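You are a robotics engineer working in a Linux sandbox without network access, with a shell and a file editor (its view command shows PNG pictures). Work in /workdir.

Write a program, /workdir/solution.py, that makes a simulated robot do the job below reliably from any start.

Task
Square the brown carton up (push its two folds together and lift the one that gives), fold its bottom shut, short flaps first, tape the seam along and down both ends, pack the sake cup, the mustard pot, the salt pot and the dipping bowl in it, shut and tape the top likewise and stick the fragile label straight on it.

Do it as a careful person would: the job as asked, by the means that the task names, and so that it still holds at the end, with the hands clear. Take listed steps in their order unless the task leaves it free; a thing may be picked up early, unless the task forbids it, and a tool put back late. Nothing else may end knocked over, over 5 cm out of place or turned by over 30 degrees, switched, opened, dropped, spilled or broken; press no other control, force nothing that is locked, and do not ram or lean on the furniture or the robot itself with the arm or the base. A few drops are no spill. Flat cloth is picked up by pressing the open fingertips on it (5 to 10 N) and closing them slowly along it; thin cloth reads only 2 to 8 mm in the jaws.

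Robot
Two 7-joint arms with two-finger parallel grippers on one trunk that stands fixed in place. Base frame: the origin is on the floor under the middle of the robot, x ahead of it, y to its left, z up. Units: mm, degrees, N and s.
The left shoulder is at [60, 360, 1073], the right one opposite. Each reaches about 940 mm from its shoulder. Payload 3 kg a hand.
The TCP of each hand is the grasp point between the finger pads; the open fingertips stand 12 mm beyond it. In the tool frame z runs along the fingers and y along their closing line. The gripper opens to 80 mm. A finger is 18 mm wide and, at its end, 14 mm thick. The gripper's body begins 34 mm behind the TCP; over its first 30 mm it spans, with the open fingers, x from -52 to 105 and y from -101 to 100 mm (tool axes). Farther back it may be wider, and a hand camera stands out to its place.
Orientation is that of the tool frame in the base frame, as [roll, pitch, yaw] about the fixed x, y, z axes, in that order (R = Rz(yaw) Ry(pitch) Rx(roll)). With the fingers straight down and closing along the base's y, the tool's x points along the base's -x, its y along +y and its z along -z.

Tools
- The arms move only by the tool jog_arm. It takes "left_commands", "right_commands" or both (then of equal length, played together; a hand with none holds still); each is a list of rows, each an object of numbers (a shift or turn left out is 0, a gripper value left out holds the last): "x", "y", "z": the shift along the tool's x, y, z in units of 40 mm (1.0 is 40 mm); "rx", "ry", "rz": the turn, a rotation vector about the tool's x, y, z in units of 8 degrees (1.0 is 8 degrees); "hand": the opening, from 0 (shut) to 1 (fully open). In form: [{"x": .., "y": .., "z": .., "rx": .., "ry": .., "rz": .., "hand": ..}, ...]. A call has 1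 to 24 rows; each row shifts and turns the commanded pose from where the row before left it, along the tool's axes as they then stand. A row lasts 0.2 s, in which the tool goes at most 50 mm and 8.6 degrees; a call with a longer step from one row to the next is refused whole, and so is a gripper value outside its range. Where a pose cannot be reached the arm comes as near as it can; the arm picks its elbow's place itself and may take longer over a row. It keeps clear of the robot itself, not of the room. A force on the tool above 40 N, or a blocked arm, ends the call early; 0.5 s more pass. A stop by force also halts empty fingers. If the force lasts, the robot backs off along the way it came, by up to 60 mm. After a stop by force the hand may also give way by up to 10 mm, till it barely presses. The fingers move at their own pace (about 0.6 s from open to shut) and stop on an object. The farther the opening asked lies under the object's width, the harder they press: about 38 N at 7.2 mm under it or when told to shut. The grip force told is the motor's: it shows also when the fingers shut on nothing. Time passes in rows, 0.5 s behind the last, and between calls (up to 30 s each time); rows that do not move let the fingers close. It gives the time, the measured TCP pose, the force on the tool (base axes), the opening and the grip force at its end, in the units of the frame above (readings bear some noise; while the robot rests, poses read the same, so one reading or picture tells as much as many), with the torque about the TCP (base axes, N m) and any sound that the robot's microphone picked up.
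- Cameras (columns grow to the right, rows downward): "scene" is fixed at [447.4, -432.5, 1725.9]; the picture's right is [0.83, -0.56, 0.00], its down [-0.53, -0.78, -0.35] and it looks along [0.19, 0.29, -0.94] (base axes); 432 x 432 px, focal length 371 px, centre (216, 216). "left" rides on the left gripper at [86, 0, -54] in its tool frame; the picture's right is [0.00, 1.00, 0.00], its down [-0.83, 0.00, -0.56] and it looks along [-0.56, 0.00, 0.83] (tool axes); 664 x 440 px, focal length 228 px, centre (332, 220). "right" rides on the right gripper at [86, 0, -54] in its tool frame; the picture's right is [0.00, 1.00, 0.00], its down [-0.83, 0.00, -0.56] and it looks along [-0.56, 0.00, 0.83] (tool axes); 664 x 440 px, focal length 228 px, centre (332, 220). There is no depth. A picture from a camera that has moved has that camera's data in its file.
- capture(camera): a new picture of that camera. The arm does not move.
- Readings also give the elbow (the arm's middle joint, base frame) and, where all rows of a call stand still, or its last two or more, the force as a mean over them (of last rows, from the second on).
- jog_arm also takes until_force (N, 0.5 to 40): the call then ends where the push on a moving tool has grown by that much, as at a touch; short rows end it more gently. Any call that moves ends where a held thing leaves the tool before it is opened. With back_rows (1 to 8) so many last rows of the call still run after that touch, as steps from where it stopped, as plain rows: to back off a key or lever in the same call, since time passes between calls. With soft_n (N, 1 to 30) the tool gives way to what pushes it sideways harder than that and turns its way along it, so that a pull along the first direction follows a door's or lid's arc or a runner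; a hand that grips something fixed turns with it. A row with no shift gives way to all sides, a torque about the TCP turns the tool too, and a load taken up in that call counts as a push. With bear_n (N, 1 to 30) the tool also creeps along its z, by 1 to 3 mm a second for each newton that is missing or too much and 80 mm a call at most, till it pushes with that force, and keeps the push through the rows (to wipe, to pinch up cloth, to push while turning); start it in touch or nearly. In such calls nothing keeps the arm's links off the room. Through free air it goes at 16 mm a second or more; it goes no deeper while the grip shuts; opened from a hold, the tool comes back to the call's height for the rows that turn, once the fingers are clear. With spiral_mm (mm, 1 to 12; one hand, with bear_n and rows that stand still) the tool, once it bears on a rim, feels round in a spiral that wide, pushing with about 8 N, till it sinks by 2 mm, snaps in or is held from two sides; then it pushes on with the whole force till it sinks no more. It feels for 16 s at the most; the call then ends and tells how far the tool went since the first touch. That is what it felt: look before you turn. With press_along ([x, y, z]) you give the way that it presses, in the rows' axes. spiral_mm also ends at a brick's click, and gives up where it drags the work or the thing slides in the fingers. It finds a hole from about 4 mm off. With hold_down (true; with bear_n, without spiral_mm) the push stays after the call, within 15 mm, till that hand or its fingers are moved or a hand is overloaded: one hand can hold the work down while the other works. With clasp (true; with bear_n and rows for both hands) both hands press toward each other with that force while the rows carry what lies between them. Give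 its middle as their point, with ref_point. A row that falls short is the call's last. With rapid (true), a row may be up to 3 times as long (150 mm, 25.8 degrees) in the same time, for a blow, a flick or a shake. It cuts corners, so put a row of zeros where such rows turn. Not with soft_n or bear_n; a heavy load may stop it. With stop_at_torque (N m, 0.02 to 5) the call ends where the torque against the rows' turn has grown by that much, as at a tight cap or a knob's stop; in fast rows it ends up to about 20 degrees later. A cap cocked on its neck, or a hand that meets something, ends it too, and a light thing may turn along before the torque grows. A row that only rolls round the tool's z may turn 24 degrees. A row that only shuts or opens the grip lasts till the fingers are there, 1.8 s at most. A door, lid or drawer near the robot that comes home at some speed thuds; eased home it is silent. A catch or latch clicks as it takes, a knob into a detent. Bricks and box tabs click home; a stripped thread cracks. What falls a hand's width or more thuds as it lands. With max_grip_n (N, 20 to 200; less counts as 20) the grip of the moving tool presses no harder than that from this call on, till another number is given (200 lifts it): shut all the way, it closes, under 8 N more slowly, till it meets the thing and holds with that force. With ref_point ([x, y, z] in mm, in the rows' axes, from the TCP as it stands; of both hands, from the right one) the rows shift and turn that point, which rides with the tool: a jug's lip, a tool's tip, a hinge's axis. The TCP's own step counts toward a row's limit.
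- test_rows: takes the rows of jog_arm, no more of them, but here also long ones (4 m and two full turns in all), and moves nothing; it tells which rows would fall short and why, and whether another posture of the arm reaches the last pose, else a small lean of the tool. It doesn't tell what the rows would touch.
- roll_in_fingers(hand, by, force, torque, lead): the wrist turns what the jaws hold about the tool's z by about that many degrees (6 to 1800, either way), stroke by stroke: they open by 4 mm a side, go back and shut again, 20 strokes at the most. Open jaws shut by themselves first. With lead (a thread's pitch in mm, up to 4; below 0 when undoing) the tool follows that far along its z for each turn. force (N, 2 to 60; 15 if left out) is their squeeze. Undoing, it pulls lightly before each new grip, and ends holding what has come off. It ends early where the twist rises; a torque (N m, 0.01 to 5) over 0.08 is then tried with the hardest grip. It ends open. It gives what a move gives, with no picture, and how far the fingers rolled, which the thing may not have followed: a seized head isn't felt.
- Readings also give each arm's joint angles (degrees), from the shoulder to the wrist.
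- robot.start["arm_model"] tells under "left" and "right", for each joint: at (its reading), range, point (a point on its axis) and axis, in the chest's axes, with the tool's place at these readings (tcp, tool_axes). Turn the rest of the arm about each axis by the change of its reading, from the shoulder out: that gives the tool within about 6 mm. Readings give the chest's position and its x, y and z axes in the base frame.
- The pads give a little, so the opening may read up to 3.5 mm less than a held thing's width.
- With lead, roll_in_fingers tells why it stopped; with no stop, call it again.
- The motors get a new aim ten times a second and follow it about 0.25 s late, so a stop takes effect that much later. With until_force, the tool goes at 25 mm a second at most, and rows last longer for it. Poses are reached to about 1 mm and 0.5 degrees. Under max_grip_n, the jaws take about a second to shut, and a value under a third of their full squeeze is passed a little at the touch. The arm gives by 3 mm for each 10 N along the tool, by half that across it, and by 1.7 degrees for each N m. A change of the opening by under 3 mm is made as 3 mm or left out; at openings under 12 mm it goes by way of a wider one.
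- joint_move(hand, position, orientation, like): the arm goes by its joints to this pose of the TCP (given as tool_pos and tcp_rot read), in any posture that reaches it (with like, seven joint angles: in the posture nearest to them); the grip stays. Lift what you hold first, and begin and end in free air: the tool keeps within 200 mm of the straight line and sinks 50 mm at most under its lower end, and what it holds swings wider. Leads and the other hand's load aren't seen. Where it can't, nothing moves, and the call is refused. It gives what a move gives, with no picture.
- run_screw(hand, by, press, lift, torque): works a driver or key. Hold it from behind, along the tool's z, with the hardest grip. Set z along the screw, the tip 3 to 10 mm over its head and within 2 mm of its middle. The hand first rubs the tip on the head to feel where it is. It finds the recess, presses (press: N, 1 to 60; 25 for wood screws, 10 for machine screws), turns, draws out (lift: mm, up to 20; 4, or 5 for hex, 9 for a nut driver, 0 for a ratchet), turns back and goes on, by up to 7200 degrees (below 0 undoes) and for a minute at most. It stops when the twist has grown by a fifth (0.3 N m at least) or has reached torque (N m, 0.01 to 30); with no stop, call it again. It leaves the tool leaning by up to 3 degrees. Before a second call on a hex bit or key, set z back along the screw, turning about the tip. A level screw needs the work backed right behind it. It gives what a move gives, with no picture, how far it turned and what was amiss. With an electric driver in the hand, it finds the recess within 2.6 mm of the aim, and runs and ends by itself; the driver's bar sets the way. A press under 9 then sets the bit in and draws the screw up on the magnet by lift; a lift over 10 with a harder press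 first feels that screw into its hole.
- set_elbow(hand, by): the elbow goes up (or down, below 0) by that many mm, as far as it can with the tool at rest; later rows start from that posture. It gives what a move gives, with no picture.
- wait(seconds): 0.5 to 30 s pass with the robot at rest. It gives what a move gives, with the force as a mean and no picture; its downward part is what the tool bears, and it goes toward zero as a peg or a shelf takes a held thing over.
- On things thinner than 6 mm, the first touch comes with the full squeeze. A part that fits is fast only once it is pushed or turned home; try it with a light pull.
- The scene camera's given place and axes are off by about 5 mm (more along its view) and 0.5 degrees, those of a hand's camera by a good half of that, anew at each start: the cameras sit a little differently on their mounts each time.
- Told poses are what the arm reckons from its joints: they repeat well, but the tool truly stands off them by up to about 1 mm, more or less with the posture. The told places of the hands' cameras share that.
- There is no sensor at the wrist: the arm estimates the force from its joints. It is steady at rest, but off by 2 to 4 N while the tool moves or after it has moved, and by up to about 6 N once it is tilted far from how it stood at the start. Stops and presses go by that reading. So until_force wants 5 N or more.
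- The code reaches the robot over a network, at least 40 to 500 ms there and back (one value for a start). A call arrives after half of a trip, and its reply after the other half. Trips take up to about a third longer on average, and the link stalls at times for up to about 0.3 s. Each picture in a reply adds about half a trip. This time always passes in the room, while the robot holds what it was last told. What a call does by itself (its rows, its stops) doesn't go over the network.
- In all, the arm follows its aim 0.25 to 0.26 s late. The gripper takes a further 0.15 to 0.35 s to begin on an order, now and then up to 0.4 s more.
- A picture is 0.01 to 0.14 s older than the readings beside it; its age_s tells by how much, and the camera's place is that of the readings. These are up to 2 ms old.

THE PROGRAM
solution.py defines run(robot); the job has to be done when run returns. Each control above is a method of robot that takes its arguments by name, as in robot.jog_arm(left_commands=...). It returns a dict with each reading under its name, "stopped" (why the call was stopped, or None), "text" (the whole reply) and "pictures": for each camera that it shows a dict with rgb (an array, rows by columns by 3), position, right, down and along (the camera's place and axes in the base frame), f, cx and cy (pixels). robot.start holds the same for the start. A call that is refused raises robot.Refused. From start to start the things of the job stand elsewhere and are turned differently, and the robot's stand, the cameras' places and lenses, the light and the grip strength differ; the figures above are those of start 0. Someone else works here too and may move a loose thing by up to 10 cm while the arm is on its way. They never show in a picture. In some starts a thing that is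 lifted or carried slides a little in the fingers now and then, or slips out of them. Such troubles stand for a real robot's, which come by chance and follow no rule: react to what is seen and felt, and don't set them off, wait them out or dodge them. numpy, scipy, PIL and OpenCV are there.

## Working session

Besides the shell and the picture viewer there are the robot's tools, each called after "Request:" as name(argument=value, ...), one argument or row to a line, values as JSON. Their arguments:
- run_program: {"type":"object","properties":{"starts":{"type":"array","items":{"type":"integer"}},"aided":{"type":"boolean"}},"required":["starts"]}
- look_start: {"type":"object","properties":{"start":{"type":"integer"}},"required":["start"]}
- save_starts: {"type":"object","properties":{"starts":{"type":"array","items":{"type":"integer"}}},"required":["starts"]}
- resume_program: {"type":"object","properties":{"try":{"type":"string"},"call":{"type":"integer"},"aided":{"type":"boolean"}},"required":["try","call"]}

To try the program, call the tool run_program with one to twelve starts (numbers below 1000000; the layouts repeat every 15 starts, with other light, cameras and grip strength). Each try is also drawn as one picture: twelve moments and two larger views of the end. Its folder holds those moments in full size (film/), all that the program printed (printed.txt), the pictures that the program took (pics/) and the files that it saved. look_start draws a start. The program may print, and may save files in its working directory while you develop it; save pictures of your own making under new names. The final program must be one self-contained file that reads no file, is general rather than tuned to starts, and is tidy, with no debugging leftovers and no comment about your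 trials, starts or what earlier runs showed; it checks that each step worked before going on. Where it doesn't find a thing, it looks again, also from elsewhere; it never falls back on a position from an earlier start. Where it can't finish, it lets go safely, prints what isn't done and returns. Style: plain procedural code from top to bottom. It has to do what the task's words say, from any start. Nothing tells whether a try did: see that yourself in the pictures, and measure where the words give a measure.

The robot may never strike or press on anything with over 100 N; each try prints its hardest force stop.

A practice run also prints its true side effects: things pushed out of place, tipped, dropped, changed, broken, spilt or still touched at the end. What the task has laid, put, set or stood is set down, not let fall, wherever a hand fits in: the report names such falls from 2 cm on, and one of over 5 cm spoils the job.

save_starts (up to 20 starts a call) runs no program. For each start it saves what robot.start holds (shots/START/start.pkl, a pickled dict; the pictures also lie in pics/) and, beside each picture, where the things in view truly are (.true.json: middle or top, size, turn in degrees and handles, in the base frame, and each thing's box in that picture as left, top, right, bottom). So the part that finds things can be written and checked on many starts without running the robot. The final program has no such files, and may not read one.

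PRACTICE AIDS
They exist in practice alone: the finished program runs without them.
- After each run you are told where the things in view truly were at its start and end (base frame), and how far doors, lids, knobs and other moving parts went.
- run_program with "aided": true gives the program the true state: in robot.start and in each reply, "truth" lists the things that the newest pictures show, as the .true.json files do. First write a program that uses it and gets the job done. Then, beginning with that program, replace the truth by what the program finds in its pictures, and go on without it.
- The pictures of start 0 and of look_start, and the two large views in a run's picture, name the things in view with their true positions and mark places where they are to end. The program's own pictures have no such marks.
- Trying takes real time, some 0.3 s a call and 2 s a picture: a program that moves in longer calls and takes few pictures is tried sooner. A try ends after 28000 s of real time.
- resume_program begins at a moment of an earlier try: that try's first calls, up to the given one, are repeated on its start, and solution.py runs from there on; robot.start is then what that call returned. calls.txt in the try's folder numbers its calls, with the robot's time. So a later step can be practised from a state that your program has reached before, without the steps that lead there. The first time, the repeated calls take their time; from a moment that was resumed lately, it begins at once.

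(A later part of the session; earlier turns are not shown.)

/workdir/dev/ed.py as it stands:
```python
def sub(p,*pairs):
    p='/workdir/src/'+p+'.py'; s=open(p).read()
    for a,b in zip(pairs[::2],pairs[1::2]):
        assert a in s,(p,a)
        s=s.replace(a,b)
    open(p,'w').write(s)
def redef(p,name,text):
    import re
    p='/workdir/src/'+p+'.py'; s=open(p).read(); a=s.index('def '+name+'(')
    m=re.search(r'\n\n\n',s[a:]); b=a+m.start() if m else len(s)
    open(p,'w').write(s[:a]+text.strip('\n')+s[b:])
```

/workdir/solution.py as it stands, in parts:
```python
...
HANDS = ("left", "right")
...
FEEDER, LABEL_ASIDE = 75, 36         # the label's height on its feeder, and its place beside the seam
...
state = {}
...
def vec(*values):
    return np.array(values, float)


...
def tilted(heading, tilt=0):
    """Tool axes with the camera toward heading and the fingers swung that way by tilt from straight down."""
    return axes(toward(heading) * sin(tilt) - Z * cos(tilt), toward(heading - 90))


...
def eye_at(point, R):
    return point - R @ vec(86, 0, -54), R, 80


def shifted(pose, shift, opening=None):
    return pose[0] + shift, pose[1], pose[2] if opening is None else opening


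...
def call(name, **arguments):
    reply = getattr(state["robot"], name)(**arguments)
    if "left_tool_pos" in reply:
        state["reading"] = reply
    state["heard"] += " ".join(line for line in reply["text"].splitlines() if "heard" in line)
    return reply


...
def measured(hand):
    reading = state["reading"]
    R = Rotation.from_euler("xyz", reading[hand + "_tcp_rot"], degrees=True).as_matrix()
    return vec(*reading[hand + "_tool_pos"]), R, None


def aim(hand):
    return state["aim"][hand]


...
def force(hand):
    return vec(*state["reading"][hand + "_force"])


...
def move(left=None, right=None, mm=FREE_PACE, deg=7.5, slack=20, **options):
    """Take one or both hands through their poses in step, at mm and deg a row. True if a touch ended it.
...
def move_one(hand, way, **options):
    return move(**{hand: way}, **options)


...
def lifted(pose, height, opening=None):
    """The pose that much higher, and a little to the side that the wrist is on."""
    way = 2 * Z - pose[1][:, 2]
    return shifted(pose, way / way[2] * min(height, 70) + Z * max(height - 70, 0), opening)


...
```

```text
truly, parts that move: brown carton left bottom flap turns from 90 (shut) to 0 (open) degrees: 0 at the start, 0 to 145 on the way, 89.9 at the end; brown carton front bottom flap turns from 90 (shut) to 0 (open) degrees: 0 at the start, -0.1 to 90.3 on the way, 90.1 at the end; brown carton back bottom flap turns from 90 (shut) to 0 (open) degrees: 0 at the start, -2.1 to 90.3 on the way, 90.2 at the end; brown carton right bottom flap turns from 90 (shut) to 0 (open) degrees: -0 at the start, -0 to 146.3 on the way, 89.8 at the end; brown carton left wall turns from 90 (shut) to 0 (open) degrees: 2 at the start, 2 to 134.3 on the way, 87.6 at the end; brown carton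 back wall turns from 90 (shut) to 0 (open) degrees: 178 at the start, 45.7 to 178 on the way, 92.4 at the end; brown carton back top flap turns from 90 (shut) to 0 (open) degrees: 0 at the start, -87 to 1.4 on the way, -43.5 at the end; brown carton left top flap turns from 90 (shut) to 0 (open) degrees: 0 at the start, -58.9 to 0 on the way, -27.4 at the end
Stopped by RuntimeError("something is in the sake cup's way in the carton"). Not done: pack pots, close top, tape top, stick label, return gun

start 166: the program ran to its end; ended at 1077 s after 426 calls; force stops 0; side effects: none; picture: runs/113_start166/film.png
truly, at the start (base frame, mm): brown carton middle [714.0, -143.0, 742.0], turned -80.0 degrees; sake cup middle [595.0, 59.0, 760.0], turned -89.0 degrees; brown carton inside top [670.0, -151.0, 818.0], turned -80.0 degrees; mustard pot middle [776.0, 181.0, 761.0], turned 35.0 degrees; salt pot middle [687.0, 32.0, 759.0], turned -87.0 degrees; dipping bowl middle [888.0, -37.0, 757.0], turned 157.0 degrees; fragile label middle [903.0, 106.0, 815.0], turned -105.0 degrees; brown carton back bottom flap middle [653.0, -307.0, 751.0], turned to 0.0 degrees (shut 90.0, open 0.0); brown carton front bottom flap middle [626.0, -159.0, 742.0], turned to 0.0 degrees (shut 90.0, open 0.0); brown carton left bottom flap middle [625.0, -129.0, 748.0], turned to 0.0 degrees (shut 90.0, open 0.0); brown carton back wall middle [740.0, -291.0, 751.0], turned to 178.0 degrees (shut 90.0, open 0.0); brown carton left wall middle [708.0, -114.0, 748.0], turned to 2.0 degrees (shut 90.0, open 0.0); brown carton back top flap middle [828.0, -275.0, 751.0], turned to 0.0 degrees (shut 90.0, open 0.0); brown carton front top flap middle [801.0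, -127.0, 742.0], turned to 0.0 degrees (shut 90.0, open 0.0); brown carton left top flap middle [792.0, -98.0, 748.0], turned to 0.0 degrees (shut 90.0, open 0.0)
truly, at the end (base frame, mm): brown carton middle [648.0, -249.0, 792.0], turned 160.0 degrees; fragile label middle [677.0, -138.0, 845.0], turned -109.0 degrees; red tape gun middle [855.0, -585.0, 769.0], turned -14.0 degrees; brown carton right top flap middle [607.0, -151.0, 839.0], turned to 90.0 degrees (shut 90.0, open 0.0); brown carton back top flap middle [681.0, -138.0, 843.0], turned to 90.3 degrees (shut 90.0, open 0.0); brown carton right wall middle [571.0, -139.0, 792.0], turned to 87.6 degrees (shut 90.0, open 0.0); brown carton front top flap middle [661.0, -213.0, 843.0], turned to 90.2 degrees (shut 90.0, open 0.0); brown carton back wall middle [694.0, -102.0, 792.0], turned to 92.4 degrees (shut 90.0, open 0.0); brown carton left top flap middle [735.0, -200.0, 839.0], turned to 90.0 degrees (shut 90.0, open 0.0); brown carton left wall middle [772.0, -211.0, 792.0], turned to 87.6 degrees (shut 90.0, open 0.0); scrap crock middle [1170.0, -600.0, 824.0], turned -90.0 degrees; carton leaflet middle [1043.0, -242.0, 873.0], turned -92.0 degrees
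truly, parts that move: brown carton back bottom flap turns from 90 (shut) to 0 (open) degrees: 0 at the start, -2.1 to 90.3 on the way, 90 at the end; brown carton front bottom flap turns from 90 (shut) to 0 (open) degrees: 0 at the start, -0.2 to 90.3 on the way, 90 at the end; brown carton left bottom flap turns from 90 (shut) to 0 (open) degrees: 0 at the start, 0 to 144.2 on the way, 89.7 at the end; brown carton back wall turns from 90 (shut) to 0 (open) degrees: 178 at the start, 46 to 178 on the way, 92.4 at the end; brown carton left wall turns from 90 (shut) to 0 (open) degrees: 2 at the start, 2 to 134 on the way, 87.6 at the end; brown carton back top flap turns from 90 (shut) to 0 (open) degrees: 0 at the start, -88.4 to 90.3 on the way, 90.3 at the end; brown carton front top flap turns from 90 (shut) to 0 (open) degrees: 0 at the start, -88.9 to 90.5 on the way, 90.2 at the end; brown carton left top flap turns from 90 (shut) to 0 (open) degrees: 0 at the start, -60 to 126.7 on the way, 90 at the end
The carton is packed, taped and labelled.

start 167: the program ran to its end; ended at 1150 s after 451 calls; force stops 0; side effects: none; picture: runs/113_start167/film.png
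truly, at the start (base frame, mm): brown carton middle [712.0, -91.0, 742.0], turned -84.0 degrees; sake cup middle [866.0, 35.0, 760.0], turned 104.0 degrees; brown carton inside top [668.0, -95.0, 818.0], turned -84.0 degrees; mustard pot middle [576.0, 194.0, 761.0], turned -72.0 degrees; salt pot middle [733.0, 301.0, 759.0], turned 41.0 degrees; dipping bowl middle [766.0, 90.0, 757.0], turned -19.0 degrees; fragile label middle [887.0, 215.0, 815.0], turned -108.0 degrees; brown carton back bottom flap middle [641.0, -249.0, 751.0], turned to 0.0 degrees (shut 90.0, open 0.0); brown carton back wall middle [729.0, -240.0, 751.0], turned to 178.0 degrees (shut 90.0, open 0.0); brown carton front bottom flap middle [624.0, -100.0, 742.0], turned to 0.0 degrees (shut 90.0, open 0.0); brown carton left bottom flap middle [625.0, -70.0, 748.0], turned to 0.0 degrees (shut 90.0, open 0.0); brown carton left wall middle [709.0, -61.0, 748.0], turned to 2.0 degrees (shut 90.0, open 0.0); brown carton back top flap middle [817.0, -230.0, 751.0], turned to 0.0 degrees (shut 90.0, open 0.0); label feeder middle [912.0, 207.0, 777.0], turned -108.0 degrees; brown carton front top flap middle [801.0, -81.0, 742.0], turned to 0.0 degrees (shut 90.0, open 0.0); brown carton left top flap middle [794.0, -51.0, 748.0], turned to 0.0 degrees (shut 90.0, open 0.0)
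truly, at the end (base frame, mm): brown carton middle [651.0, -247.0, 792.0], turned 160.0 degrees; fragile label middle [690.0, -141.0, 845.0], turned -110.0 degrees; red tape gun middle [755.0, -463.0, 769.0], turned 10.0 degrees; brown carton right top flap middle [611.0, -149.0, 839.0], turned to 89.9 degrees (shut 90.0, open 0.0); brown carton back top flap middle [685.0, -136.0, 843.0], turned to 90.2 degrees (shut 90.0, open 0.0); brown carton front top flap middle [664.0, -211.0, 843.0], turned to 90.2 degrees (shut 90.0, open 0.0); brown carton left top flap middle [739.0, -199.0, 839.0], turned to 89.9 degrees (shut 90.0, open 0.0); brown carton right wall middle [574.0, -137.0, 792.0], turned to 87.6 degrees (shut 90.0, open 0.0); brown carton left wall middle [775.0, -210.0, 792.0], turned to 87.6 degrees (shut 90.0, open 0.0); brown carton back wall middle [698.0, -101.0, 792.0], turned to 92.4 degrees (shut 90.0, open 0.0)
truly, parts that move: brown carton back bottom flap turns from 90 (shut) to 0 (open) degrees: 0 at the start, -2.1 to 90.3 on the way, 90 at the end; brown carton back wall turns from 90 (shut) to 0 (open) degrees: 178 at the start, 45.7 to 178 on the way, 92.4 at the end; brown carton front bottom flap turns from 90 (shut) to 0 (open) degrees: 0 at the start, 0 to 90.3 on the way, 90 at the end; brown carton left bottom flap turns from 90 (shut) to 0 (open) degrees: 0 at the start, 0 to 145.7 on the way, 89.7 at the end; brown carton left wall turns from 90 (shut) to 0 (open) degrees: 2 at the start, 2 to 134.3 on the way, 87.6 at the end; brown carton back top flap turns from 90 (shut) to 0 (open) degrees: 0 at the start, -88.8 to 90.3 on the way, 90.2 at the end; brown carton front top flap turns from 90 (shut) to 0 (open) degrees: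 0 at the start, -89.8 to 90.4 on the way, 90.2 at the end; brown carton left top flap turns from 90 (shut) to 0 (open) degrees: 0 at the start, -58.7 to 125.5 on the way, 89.9 at the end
The carton is packed, taped and labelled.

start 168: the program ran to its end; ended at 1285 s after 448 calls; force stops 0; side effects: none; picture: runs/113_start168/film.png
truly, at the start (base frame, mm): brown carton middle [712.0, -45.0, 742.0], turned -81.0 degrees; sake cup middle [661.0, 130.0, 760.0], turned 135.0 degrees; brown carton inside top [668.0, -52.0, 818.0], turned -81.0 degrees; mustard pot middle [667.0, 344.0, 761.0], turned -2.0 degrees; salt pot middle [657.0, 258.0, 759.0], turned -162.0 degrees; dipping bowl middle [762.0, 151.0, 757.0], turned 83.0 degrees; fragile label middle [864.0, 264.0, 815.0], turned -66.0 degrees; brown carton back bottom flap middle [648.0, -207.0, 751.0], turned to 0.0 degrees (shut 90.0, open 0.0); brown carton back wall middle [736.0, -193.0, 751.0], turned to 178.0 degrees (shut 90.0, open 0.0); brown carton front bottom flap middle [624.0, -59.0, 742.0], turned to 0.0 degrees (shut 90.0, open 0.0); brown carton left bottom flap middle [623.0, -29.0, 748.0], turned to 0.0 degrees (shut 90.0, open 0.0); brown carton left wall middle [707.0, -15.0, 748.0], turned to 2.0 degrees (shut 90.0, open 0.0); brown carton back top flap middle [824.0, -179.0, 751.0], turned to 0.0 degrees (shut 90.0, open 0.0); brown carton front top flap middle [800.0, -31.0, 742.0], turned to 0.0 degrees (shut 90.0, open 0.0); brown carton left top flap middle [791.0, -2.0, 748.0], turned to 0.0 degrees (shut 90.0, open 0.0); red tape gun middle [738.0, -480.0, 769.0], turned 14.0 degrees
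truly, at the end (base frame, mm): brown carton middle [651.0, -248.0, 792.0], turned 160.0 degrees; fragile label middle [684.0, -142.0, 845.0], turned -111.0 degrees; red tape gun middle [739.0, -456.0, 769.0], turned 14.0 degrees; brown carton right top flap middle [611.0, -150.0, 839.0], turned to 89.9 degrees (shut 90.0, open 0.0); brown carton front top flap middle [664.0, -212.0, 843.0], turned to 90.1 degrees (shut 90.0, open 0.0); brown carton back top flap middle [686.0, -138.0, 843.0], turned to 90.2 degrees (shut 90.0, open 0.0); brown carton left top flap middle [739.0, -201.0, 839.0], turned to 89.9 degrees (shut 90.0, open 0.0); brown carton right wall middle [575.0, -138.0, 792.0], turned to 87.8 degrees (shut 90.0, open 0.0); brown carton left wall middle [776.0, -212.0, 792.0], turned to 87.8 degrees (shut 90.0, open 0.0); brown carton back wall middle [700.0, -102.0, 792.0], turned to 92.2 degrees (shut 90.0, open 0.0)
truly, parts that move: brown carton back bottom flap turns from 90 (shut) to 0 (open) degrees: 0 at the start, -2.1 to 90.3 on the way, 90 at the end; brown carton back wall turns from 90 (shut) to 0 (open) degrees: 178 at the start, 45.6 to 178 on the way, 92.2 at the end; brown carton front bottom flap turns from 90 (shut) to 0 (open) degrees: 0 at the start, -0.1 to 90.3 on the way, 90 at the end; brown carton left bottom flap turns from 90 (shut) to 0 (open) degrees: 0 at the start, 0 to 146.4 on the way, 89.7 at the end; brown carton left wall turns from 90 (shut) to 0 (open) degrees: 2 at the start, 2 to 134.4 on the way, 87.8 at the end; brown carton back top flap turns from 90 (shut) to 0 (open) degrees: 0 at the start, -88.3 to 90.3 on the way, 90.2 at the end; brown carton front top flap turns from 90 (shut) to 0 (open) degrees: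 0 at the start, -88.7 to 90.3 on the way, 90.1 at the end; brown carton left top flap turns from 90 (shut) to 0 (open) degrees: 0 at the start, -59.2 to 127.9 on the way, 89.9 at the end
The carton is packed, taped and labelled.

start 169: the program ran to its end; ended at 1169 s after 443 calls; force stops 0; side effects: none; picture: runs/113_start169/film.png
truly, at the start (base frame, mm): sake cup middle [583.0, 235.0, 760.0], turned -5.0 degrees; brown carton inside top [695.0, 25.0, 818.0], turned -90.0 degrees; mustard pot middle [771.0, 281.0, 761.0], turned 44.0 degrees; salt pot middle [793.0, 163.0, 759.0], turned -165.0 degrees; dipping bowl middle [798.0, 399.0, 757.0], turned 105.0 degrees; fragile label middle [860.0, 280.0, 815.0], turned -90.0 degrees; brown carton back bottom flap middle [651.0, -125.0, 751.0], turned to 0.0 degrees (shut 90.0, open 0.0); brown carton right bottom flap middle [655.0, -155.0, 744.0], turned to -0.0 degrees (shut 90.0, open 0.0); brown carton back wall middle [740.0, -125.0, 751.0], turned to 178.0 degrees (shut 90.0, open 0.0); brown carton front bottom flap middle [651.0, 25.0, 742.0], turned to 0.0 degrees (shut 90.0, open 0.0); brown carton back top flap middle [829.0, -125.0, 751.0], turned to 0.0 degrees (shut 90.0, open 0.0); brown carton left bottom flap middle [655.0, 55.0, 748.0], turned to 0.0 degrees (shut 90.0, open 0.0); red tape gun middle [774.0, -391.0, 769.0], turned 10.0 degrees; brown carton left wall middle [740.0, 55.0, 748.0], turned to 2.0 degrees (shut 90.0, open 0.0); brown carton front top flap middle [829.0, 25.0, 742.0], turned to 0.0 degrees (shut 90.0, open 0.0)
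truly, at the end (base frame, mm): brown carton middle [656.0, -250.0, 792.0], turned 159.0 degrees; fragile label middle [688.0, -140.0, 845.0], turned -111.0 degrees; red tape gun middle [774.0, -389.0, 769.0], turned 10.0 degrees; brown carton front top flap middle [669.0, -214.0, 843.0], turned to 90.2 degrees (shut 90.0, open 0.0); brown carton left top flap middle [744.0, -202.0, 839.0], turned to 89.9 degrees (shut 90.0, open 0.0); brown carton left wall middle [780.0, -214.0, 792.0], turned to 87.7 degrees (shut 90.0, open 0.0); brown carton right top flap middle [617.0, -151.0, 839.0], turned to 89.9 degrees (shut 90.0, open 0.0); brown carton back top flap middle [691.0, -140.0, 843.0], turned to 90.3 degrees (shut 90.0, open 0.0); brown carton right wall middle [580.0, -139.0, 792.0], turned to 87.7 degrees (shut 90.0, open 0.0); brown carton back wall middle [705.0, -104.0, 792.0], turned to 92.3 degrees (shut 90.0, open 0.0)
truly, parts that move: brown carton back bottom flap turns from 90 (shut) to 0 (open) degrees: 0 at the start, -2.1 to 90.3 on the way, 90 at the end; brown carton right bottom flap turns from 90 (shut) to 0 (open) degrees: -0 at the start, -0 to 148 on the way, 89.7 at the end; brown carton back wall turns from 90 (shut) to 0 (open) degrees: 178 at the start, 45.7 to 178 on the way, 92.3 at the end; brown carton front bottom flap turns from 90 (shut) to 0 (open) degrees: 0 at the start, -0.6 to 90.3 on the way, 90 at the end; brown carton back top flap turns from 90 (shut) to 0 (open) degrees: 0 at the start, -87.6 to 90.3 on the way, 90.3 at the end; brown carton left bottom flap turns from 90 (shut) to 0 (open) degrees: 0 at the start, 0 to 146 on the way, 89.7 at the end; brown carton left wall turns from 90 (shut) to 0 (open) degrees: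 2 at the start, 2 to 134.3 on the way, 87.7 at the end; brown carton front top flap turns from 90 (shut) to 0 (open) degrees: 0 at the start, -89.1 to 90.5 on the way, 90.2 at the end
The carton is packed, taped and labelled.

start 170: the program ran to its end; ended at 1257 s after 467 calls; force stops 0; side effects: none; picture: runs/113_start170/film.png
truly, at the start (base frame, mm): brown carton middle [692.0, -90.0, 742.0], turned -97.0 degrees; sake cup middle [624.0, 100.0, 760.0], turned -112.0 degrees; brown carton inside top [648.0, -84.0, 818.0], turned -97.0 degrees; mustard pot middle [709.0, 166.0, 761.0], turned 99.0 degrees; salt pot middle [779.0, 75.0, 759.0], turned -42.0 degrees; dipping bowl middle [614.0, 308.0, 757.0], turned 28.0 degrees; fragile label middle [894.0, 219.0, 815.0], turned -106.0 degrees; brown carton back bottom flap middle [586.0, -228.0, 751.0], turned to 0.0 degrees (shut 90.0, open 0.0); brown carton front bottom flap middle [604.0, -79.0, 742.0], turned to 0.0 degrees (shut 90.0, open 0.0); brown carton left bottom flap middle [611.0, -50.0, 748.0], turned to 0.0 degrees (shut 90.0, open 0.0); brown carton back wall middle [674.0, -239.0, 751.0], turned to 178.0 degrees (shut 90.0, open 0.0); brown carton left wall middle [696.0, -60.0, 748.0], turned to 2.0 degrees (shut 90.0, open 0.0); brown carton back top flap middle [763.0, -249.0, 751.0], turned to 0.0 degrees (shut 90.0, open 0.0); label feeder middle [919.0, 212.0, 777.0], turned -106.0 degrees; brown carton left top flap middle [780.0, -70.0, 748.0], turned to 0.0 degrees (shut 90.0, open 0.0); brown carton front top flap middle [780.0, -100.0, 742.0], turned to 0.0 degrees (shut 90.0, open 0.0)
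truly, at the end (base frame, mm): brown carton middle [651.0, -250.0, 792.0], turned 159.0 degrees; fragile label middle [686.0, -140.0, 845.0], turned -111.0 degrees; red tape gun middle [770.0, -444.0, 769.0], turned 19.0 degrees; brown carton front top flap middle [665.0, -214.0, 843.0], turned to 90.1 degrees (shut 90.0, open 0.0); brown carton right top flap middle [612.0, -151.0, 839.0], turned to 89.9 degrees (shut 90.0, open 0.0); brown carton left top flap middle [739.0, -203.0, 839.0], turned to 89.9 degrees (shut 90.0, open 0.0); brown carton back top flap middle [687.0, -140.0, 843.0], turned to 90.2 degrees (shut 90.0, open 0.0); brown carton left wall middle [776.0, -215.0, 792.0], turned to 87.6 degrees (shut 90.0, open 0.0); brown carton right wall middle [576.0, -139.0, 792.0], turned to 87.6 degrees (shut 90.0, open 0.0); brown carton back wall middle [700.0, -104.0, 792.0], turned to 92.4 degrees (shut 90.0, open 0.0)
truly, parts that move: brown carton back bottom flap turns from 90 (shut) to 0 (open) degrees: 0 at the start, -2.1 to 90.3 on the way, 90 at the end; brown carton front bottom flap turns from 90 (shut) to 0 (open) degrees: 0 at the start, -0.2 to 90.3 on the way, 90 at the end; brown carton left bottom flap turns from 90 (shut) to 0 (open) degrees: 0 at the start, 0 to 146.3 on the way, 89.7 at the end; brown carton back wall turns from 90 (shut) to 0 (open) degrees: 178 at the start, 45.7 to 178 on the way, 92.4 at the end; brown carton left wall turns from 90 (shut) to 0 (open) degrees: 2 at the start, 2 to 134.3 on the way, 87.6 at the end; brown carton back top flap turns from 90 (shut) to 0 (open) degrees: 0 at the start, -89 to 90.3 on the way, 90.2 at the end; brown carton left top flap turns from 90 (shut) to 0 (open) degrees: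 0 at the start, -59.1 to 127.1 on the way, 89.9 at the end; brown carton front top flap turns from 90 (shut) to 0 (open) degrees: 0 at the start, -88.4 to 90.5 on the way, 90.1 at the end
The carton is packed, taped and labelled.
```

```bash
cd /workdir; ls runs/113_start165 runs/113_start165/pics | head -80; sed -n 255,312p runs/113_start165/calls.txt | cut -c1-220
```

```text
runs/113_start165:
calls.txt
film
film.png
pics
printed.txt
solution.py

runs/113_start165/pics:
000_left.json
000_left.png
000_right.json
000_right.png
000_scene.json
000_scene.png
002_left.json
002_left.png
003_right.json
003_right.png
006_left.json
006_left.png
007_right.json
007_right.png
011_left.json
011_left.png
012_right.json
012_right.png
015_left.json
015_left.png
016_right.json
016_right.png
020_right.json
020_right.png
023_right.json
023_right.png
026_right.json
026_right.png
040_right.json
040_right.png
054_right.json
054_right.png
062_right.json
062_right.png
064_right.json
064_right.png
072_right.json
072_right.png
101_left.json
101_left.png
102_right.json
102_right.png
116_left.json
116_left.png
117_right.json
117_right.png
126_left.json
126_left.png
127_right.json
127_right.png
137_left.json
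137_left.png
138_right.json
138_right.png
148_right.json
148_right.png
154_right.json
154_right.png
158_right.json
158_right.png
207_left.json
207_left.png
208_right.json
208_right.png
210_left.json
210_left.png
214_right.json
214_right.png
231_left.json
231_left.png
232_right.json
255 696.2 s jog_arm
256 699.5 s jog_arm
257 702.5 s jog_arm
258 705.3 s jog_arm
259 706.9 s jog_arm
260 709.7 s jog_arm
261 714.1 s jog_arm
262 714.4 s capture
263 714.8 s capture
264 719.0 s jog_arm
265 719.3 s capture
266 724.4 s jog_arm
267 728.4 s jog_arm
268 728.7 s capture
269 732.1 s jog_arm
270 733.7 s jog_arm
271 735.9 s jog_arm
272 739.9 s jog_arm
273 742.1 s jog_arm
274 744.6 s jog_arm
275 746.0 s jog_arm
276 748.0 s jog_arm
277 753.6 s jog_arm
278 755.8 s jog_arm
279 756.1 s capture
280 759.5 s jog_arm
281 761.4 s jog_arm
282 764.2 s jog_arm
283 769.9 s jog_arm
284 773.1 s jog_arm
285 775.9 s jog_arm
286 779.1 s jog_arm
287 781.0 s jog_arm
288 782.4 s jog_arm
289 785.1 s jog_arm
290 789.4 s jog_arm
291 789.7 s capture
292 790.0 s capture
293 795.1 s jog_arm
294 800.1 s jog_arm
295 800.4 s capture
296 803.7 s jog_arm
297 805.5 s jog_arm
298 807.7 s jog_arm
299 812.1 s jog_arm
300 815.0 s jog_arm
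301 818.0 s jog_arm
302 823.8 s jog_arm
303 826.2 s jog_arm
304 828.4 s jog_arm
305 829.4 s jog_arm
306 830.8 s jog_arm
307 834.8 s jog_arm
308 835.8 s jog_arm
309 839.8 s jog_arm
```

View /workdir/runs/113_start165/film.png

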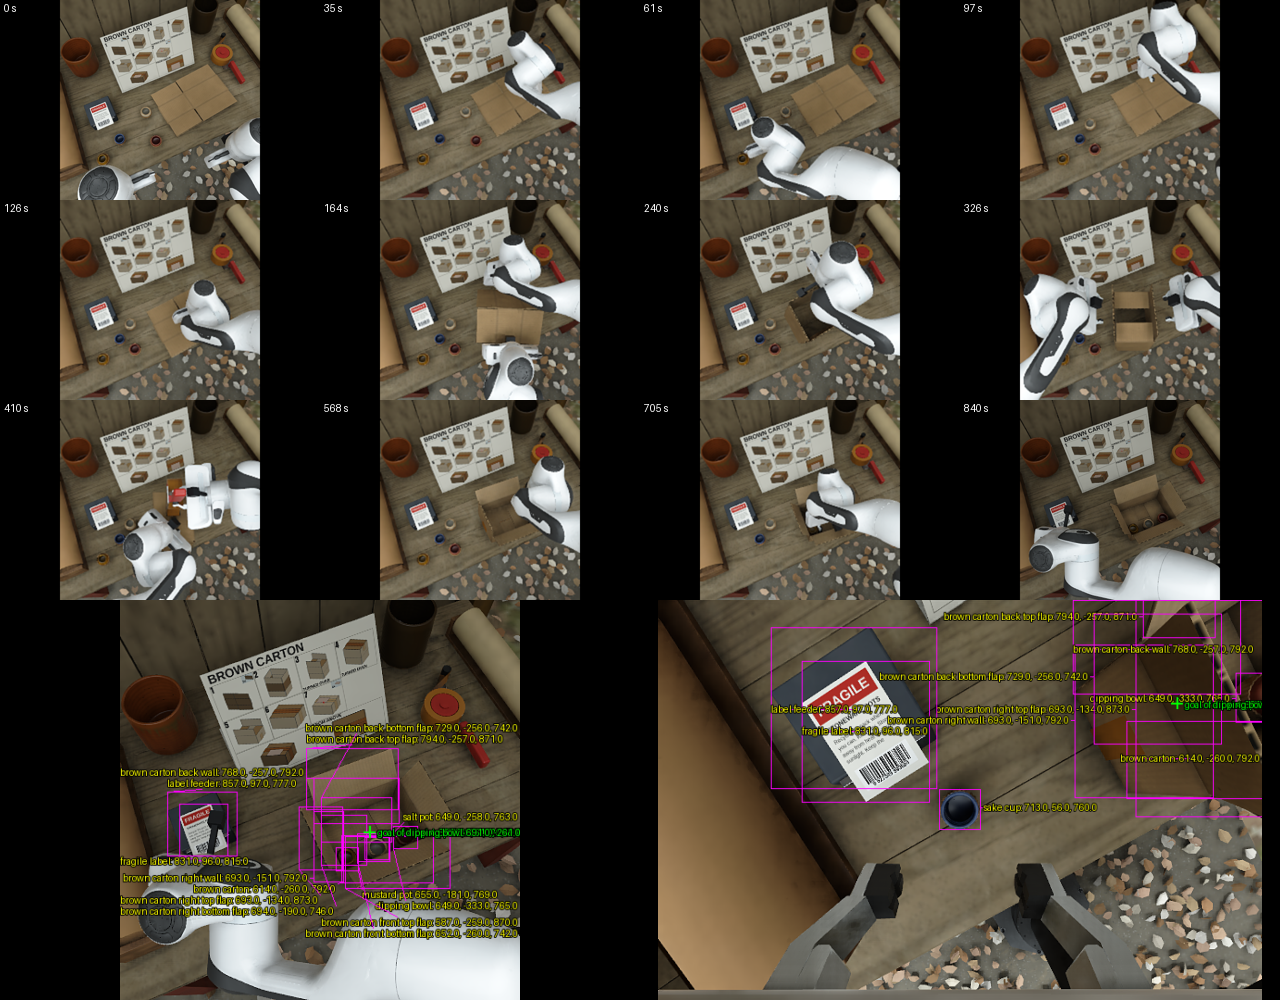

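```bash
cd /workdir && cat dev/build; cat src/[a-y]_*.py > solution.py; cat >> solution.py <<'EOF'


def run(robot):
    from PIL import Image
    state.clear()
    state.update({"robot": robot, "reading": robot.start, "heard": "", "mount": {}, "taken at": {}, "shifted": []})
    state["aim"] = {hand: measured(hand) for hand in HANDS}
    start = aim("right")
    print(start[0], state["reading"]["right_tcp_rot"], force("right"), state["reading"]["right_joint angles"], state["reading"]["right_elbow"])
    call("capture", camera="scene")
    move(left=eye_at(vec(560, 60, 930), tilted(90, -30)))
    call("capture", camera="left")
    for k in range(1, 10):
        move(right=shifted(start, vec(-18, 0, -45) * k / 9), mm=4)
        print(k, measured("right")[0], force("right"), state["reading"]["right_torque"])
        if k in (3, 6, 9):
            call("capture", camera="left")
    call("capture", camera="scene")
EOF
```

```text
#!/usr/bin/env python3
"""build [from=RUN:stage[:first]] [last=stage] [only=a,b] [add=file]"""
import sys,glob,base64,pickle,py_compile
o=dict(a.split('=') for a in sys.argv[1:]); s=''.join(open(f).read() for f in sorted(glob.glob('/workdir/src/[a-y]_*.py')))
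saved=first=None
if 'from' in o:
    r,st,*f=o['from'].split(':'); first=f[0] if f else st; saved=[]
    for p in sorted(p for x in r.split(',') for p in glob.glob(f'/workdir/runs/{x}'+('' if '_' in x else '*')+f'/at_{st}.pkl')):
        b=open(p,'rb').read(); saved.append(base64.b64encode(b).decode()); print('resume',p.split('/')[-2],'call',pickle.loads(b)['n'])
if 'add' in o: s+=open('/workdir/dev/'+o['add']).read()
watch=[w for w in open('/workdir/dev/watch').read().split() if f'def {w}(' in s]
s+=f"\nSAVED={saved!r}\nFIRST={first!r}\nLAST={o.get('last')!r}\nONLY={o['only'].split(',') if 'only' in o else None!r}\nWATCH={watch!r}\n"+open('/workdir/dev/harness.py').read()
open('/workdir/solution.py','w').write(s); py_compile.compile('/workdir/solution.py',doraise=True); print('built',s.count('\n'))
```

Request:
resume_program(
  try="113_start165",
  call=300,
  aided=true,
)

```text
start 165: the program ran to its end; ended at 832 s after 16 calls; force stops 0; side effects: pk sake is still touched; pk carton front top is still touched; picture: runs/114_start165/film.png
truly, at the start (base frame, mm): brown carton middle [759.0, -274.0, 742.0], turned -83.0 degrees; sake cup middle [710.0, 59.0, 760.0], turned 129.0 degrees; brown carton inside top [715.0, -280.0, 818.0], turned -83.0 degrees; mustard pot middle [655.0, 155.0, 761.0], turned -132.0 degrees; salt pot middle [787.0, -99.0, 759.0], turned -110.0 degrees; dipping bowl middle [639.0, -90.0, 757.0], turned -165.0 degrees; fragile label middle [831.0, 96.0, 815.0], turned -88.0 degrees; brown carton left bottom flap middle [671.0, -255.0, 748.0], turned to 0.0 degrees (shut 90.0, open 0.0); brown carton front bottom flap middle [671.0, -285.0, 742.0], turned to 0.0 degrees (shut 90.0, open 0.0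); brown carton back bottom flap middle [689.0, -434.0, 751.0], turned to 0.0 degrees (shut 90.0, open 0.0); brown carton right bottom flap middle [697.0, -463.0, 744.0], turned to -0.0 degrees (shut 90.0, open 0.0); brown carton left wall middle [755.0, -244.0, 748.0], turned to 2.0 degrees (shut 90.0, open 0.0); brown carton back wall middle [777.0, -423.0, 751.0], turned to 178.0 degrees (shut 90.0, open 0.0)
truly, at the end (base frame, mm): brown carton middle [615.0, -260.0, 792.0], turned 89.0 degrees; sake cup middle [717.0, -258.0, 764.0], turned 160.0 degrees; brown carton inside top [692.0, -261.0, 748.0], turned 89.0 degrees; mustard pot middle [656.0, -181.0, 769.0], turned 8.0 degrees; salt pot middle [651.0, -258.0, 763.0], turned 164.0 degrees; dipping bowl middle [651.0, -333.0, 765.0], turned 89.0 degrees; fragile label middle [831.0, 96.0, 815.0], turned -88.0 degrees; brown carton back bottom flap middle [731.0, -255.0, 742.0], turned to 90.1 degrees (shut 90.0, open 0.0); brown carton back wall middle [769.0, -256.0, 792.0], turned to 92.4 degrees (shut 90.0, open 0.0); brown carton front bottom flap middle [653.0, -260.0, 742.0], turned to 90.1 degrees (shut 90.0, open 0.0); brown carton right bottom flap middle [694.0, -189.0, 745.0], turned to 89.8 degrees (shut 90.0, open 0.0); brown carton left bottom flap middle [689.0, -326.0, 745.0], turned to 89.8 degrees (shut 90.0, open 0.0); brown carton right wall middle [694.0, -151.0, 792.0], turned to 87.6 degrees (shut 90.0, open 0.0); brown carton left wall middle [691.0, -365.0, 792.0], turned to 87.6 degrees (shut 90.0, open 0.0); brown carton back top flap middle [795.0, -256.0, 871.0], turned to -43.5 degrees (shut 90.0, open 0.0); brown carton front top flap middle [580.0, -259.0, 858.0], turned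 to -67.5 degrees (shut 90.0, open 0.0)
truly, parts that move: brown carton left bottom flap turns from 90 (shut) to 0 (open) degrees: 0 at the start, 0 to 145 on the way, 89.8 at the end; brown carton front bottom flap turns from 90 (shut) to 0 (open) degrees: 0 at the start, -0.1 to 90.3 on the way, 90.1 at the end; brown carton back bottom flap turns from 90 (shut) to 0 (open) degrees: 0 at the start, -2.1 to 90.3 on the way, 90.1 at the end; brown carton right bottom flap turns from 90 (shut) to 0 (open) degrees: -0 at the start, -0 to 146.3 on the way, 89.8 at the end; brown carton left wall turns from 90 (shut) to 0 (open) degrees: 2 at the start, 2 to 134.3 on the way, 87.6 at the end; brown carton back wall turns from 90 (shut) to 0 (open) degrees: 178 at the start, 45.7 to 178 on the way, 92.4 at the end; brown carton back top flap turns from 90 (shut) to 0 (open) degrees: 0 at the start, -87 to 1.4 on the way, -43.5 at the end; brown carton left top flap turns from 90 (shut) to 0 (open) degrees: 0 at the start, -58.9 to 0 on the way, -27.4 at the end
[ 724.6 -259.3  819.2] [179.8, -29.8, -4.5] [ 0.3 -1.6 -6.3] [7.8, 38.2, -4.9, 111.4, -57.5, 2.1, -113.6] [319.1, -331.9, 1269.9]
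1 [ 723.1 -258.5  814.1] [ 0.9  0.1 -3.7] [-0.09, -0.23, 0.01]
2 [ 720.8 -259.1  808.9] [ 0.1  0.3 -3. ] [-0.18, -0.2, -0.1]
3 [ 719.5 -259.   804.3] [ 0.1 -0.5 -3.1] [-0.08, -0.19, -0.06]
4 [ 716.2 -259.4  799.5] [-0.1 -0.8 -3.4] [0.01, -0.18, -0.02]
5 [ 714.9 -258.3  796.8] [0.1 0.3 0.9] [0.06, -0.29, -0.05]
6 [ 714.8 -258.1  796.4] [ 2.6 -1.8  9. ] [0.01, -0.29, -0.06]
7 [ 713.7 -257.9  794.3] [ 4.1 -3.9 13.9] [-0.01, -0.36, -0.01]
8 [ 713.3 -258.1  793. ] [ 7.5 -2.3 18.7] [-0.02, -0.4, -0.05]
9 [ 712.9 -257.9  792.4] [10.4 -6.5 26.5] [-0.11, -0.48, -0.02]
```

```bash
cd /workdir && cat src/[a-y]_*.py > solution.py; ls runs/114_start165/pics; cat dev/mont.py | head -20
```

```text
348_scene.json
348_scene.png
350_left.json
350_left.png
354_left.json
354_left.png
358_left.json
358_left.png
362_left.json
362_left.png
363_scene.json
363_scene.png
#!/usr/bin/env python3
"""mont.py out cols scale files... ; file may be name:x0,y0,x1,y1 ; suffix @r rotates 180"""
import sys
from PIL import Image, ImageDraw
out,cols,sc=sys.argv[1],int(sys.argv[2]),float(sys.argv[3])
ims=[]
for f in sys.argv[4:]:
    r=f.endswith('@r'); f=f[:-2] if r else f
    n,_,c=f.partition(':'); im=Image.open(n).convert('RGB')
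    if c: im=im.crop(tuple(map(int,c.split(','))))
    im=im.resize((int(im.width*sc),int(im.height*sc)),Image.BICUBIC)
    if r: im=im.rotate(180)
    ImageDraw.Draw(im).text((3,3),n.split('/')[-1],fill=(255,255,0),stroke_width=1,stroke_fill=(0,0,0)); ims.append(im)
w=max(i.width for i in ims);h=max(i.height for i in ims)
W=Image.new('RGB',(w*min(cols,len(ims)),h*((len(ims)+cols-1)//cols)))
for k,i in enumerate(ims): W.paste(i,((k%cols)*w,(k//cols)*h))
W.save('/workdir/v/'+out+'.png'); print(W.size)
```

```bash
cd /workdir && P=runs/114_start165/pics; python3 dev/mont.py a 2 1 $P/350_left.png $P/358_left.png $P/362_left.png runs/113_start165/pics/291_left.png
```

```text
Traceback (most recent call last):
  File "/workdir/dev/mont.py", line 9, in <module>
    n,_,c=f.partition(':'); im=Image.open(n).convert('RGB')
                               ~~~~~~~~~~^^^
FileNotFoundError: [Errno 2] No such file or directory: 'runs/113_start165/pics/291_left.png'
```

View /workdir/v/a.png

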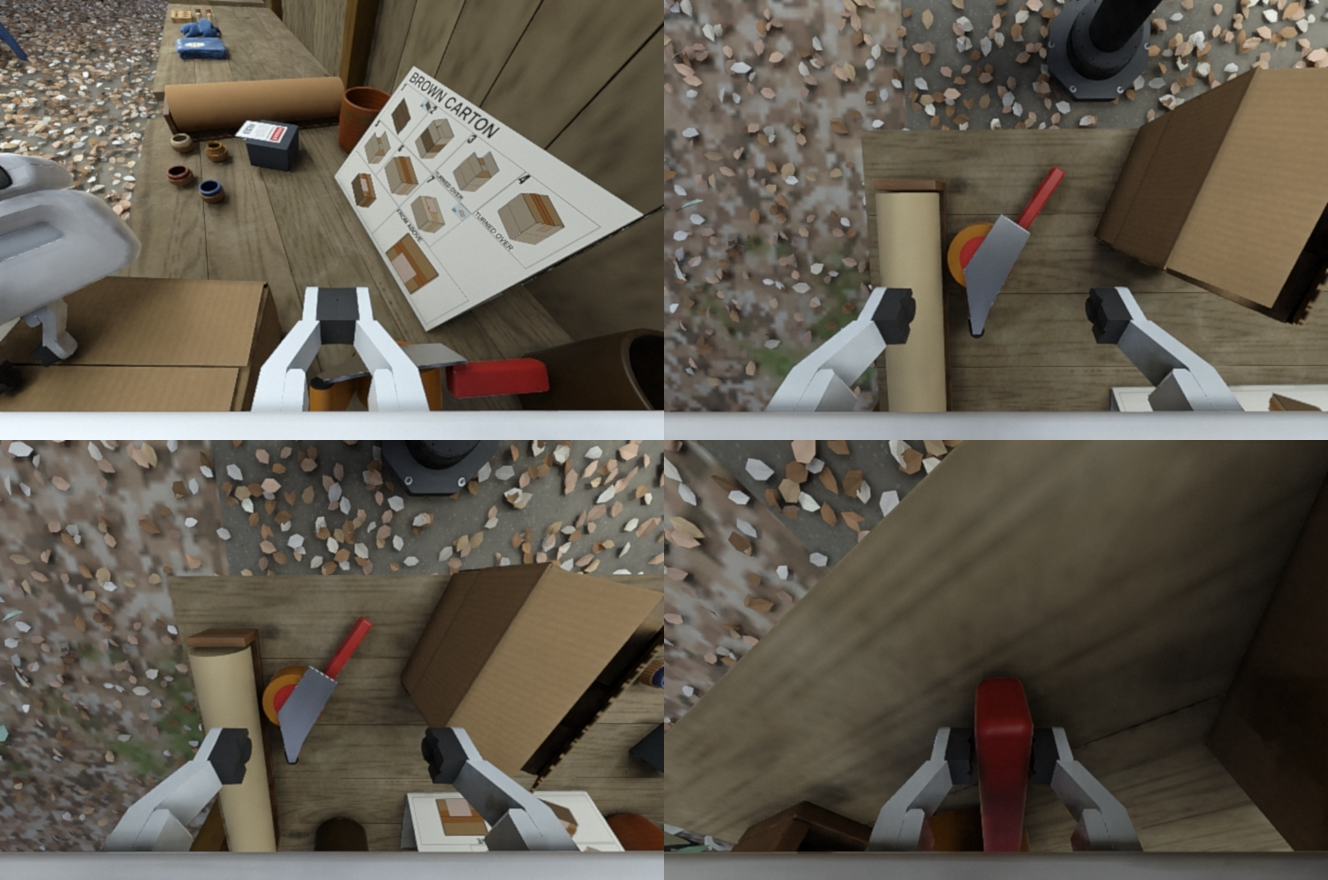

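```bash
cd /workdir && P=runs/114_start165/pics; ls runs/113_start165/pics | tail -8; python3 dev/mont.py a 2 1 $P/350_left.png $P/358_left.png $P/362_left.png $P/363_scene.png
```

```text
324_right.json
324_right.png
337_left.json
337_left.png
338_right.json
338_right.png
341_right.json
341_right.png
(1328, 880)
```

View /workdir/v/a.png

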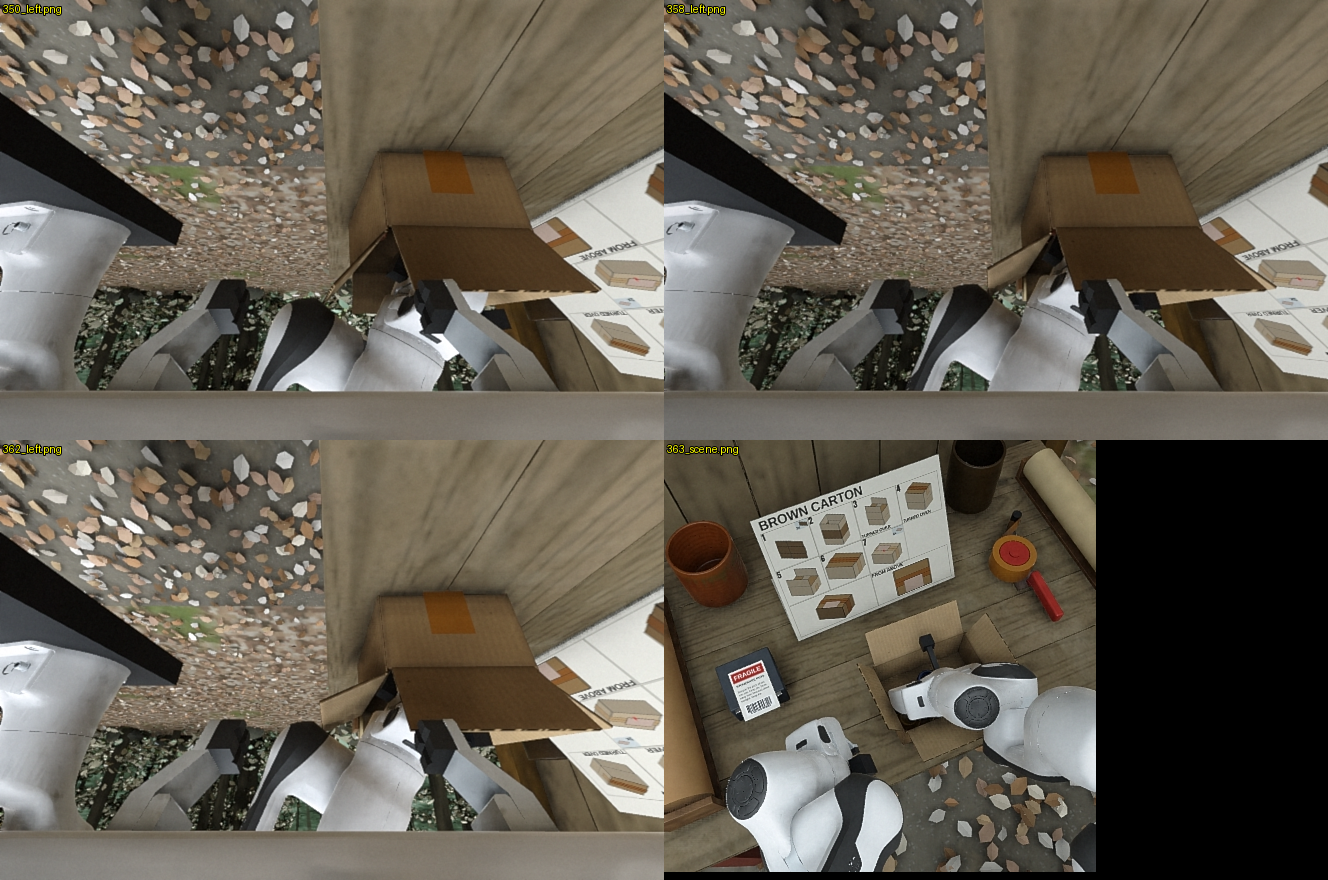

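```bash
cd /workdir/dev && python3 - <<'EOF'
from ed import sub
sub('j_pack', 'way[2][0][2] + 15, f"something', 'way[2][0][2] + POT_SLIDE, f"something')
sub('a_head', "FEEDER, LABEL_ASIDE = 75, 36 ", "POT_SLIDE = 30                       # a pot that slides in the fingers hangs that much lower at the most\nFEEDER, LABEL_ASIDE = 75, 36 ")
sub('g_pots', """    move_one(hand, lifted(pose, 7), mm=8)
    move_one(hand, lifted(pose, -0.3), mm=1, until_force=7)
""", """    if not move_one(hand, lifted(pose, 7), mm=5, until_force=15):
        move_one(hand, lifted(pose, -0.3), mm=1, until_force=7)
""")
sub('g_pots', 'shifted(state["taken at"][hand], Z * 25), 400)', 'shifted(state["taken at"][hand], Z * POT_SLIDE), 400)')
EOF
cd /workdir; cat src/[a-y]_*.py > solution.py; diff -r src src_113; ls runs/113_start159/film; python3 - <<'EOF'
import glob,os,subprocess
fs=[]
for r in sorted(glob.glob('/workdir/runs/113_start*')):
    p=sorted(glob.glob(r+'/pics/*_left.png'))[-1]; fs.append(p); print(r[-3:],os.path.basename(p),end='; ')
subprocess.run(['python3','/workdir/dev/mont.py','a','4','1.0']+[f+':170,60,500,330' for f in fs])
EOF
```

```text
diff -r src/a_head.py src_113/a_head.py
36d35
< POT_SLIDE = 30                       # a pot that slides in the fingers hangs that much lower at the most
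diff -r src/g_pots.py src_113/g_pots.py
155c155
<             travel(hand, shifted(state["taken at"][hand], Z * POT_SLIDE), 400)
---
>             travel(hand, shifted(state["taken at"][hand], Z * 25), 400)
221,222c221,222
<     if not move_one(hand, lifted(pose, 7), mm=5, until_force=15):
<         move_one(hand, lifted(pose, -0.3), mm=1, until_force=7)
---
>     move_one(hand, lifted(pose, 7), mm=8)
>     move_one(hand, lifted(pose, -0.3), mm=1, until_force=7)
diff -r src/j_pack.py src_113/j_pack.py
36c36
<                 require(aim("right")[0][2] < way[2][0][2] + POT_SLIDE, f"something is in the {name}'s way in the carton")
---
>                 require(aim("right")[0][2] < way[2][0][2] + 15, f"something is in the {name}'s way in the carton")
00_0s.png
01_49s.png
02_86s.png
03_160s.png
04_250s.png
05_350s.png
06_439s.png
07_608s.png
08_840s.png
09_1054s.png
10_1234s.png
11_1400s.png
(1320, 810)
159 532_left.png; 160 525_left.png; 161 560_left.png; 162 495_left.png; 163 518_left.png; 164 544_left.png; 165 337_left.png; 166 473_left.png; 167 498_left.png; 168 498_left.png; 169 493_left.png; 170 519_left.png; 
```

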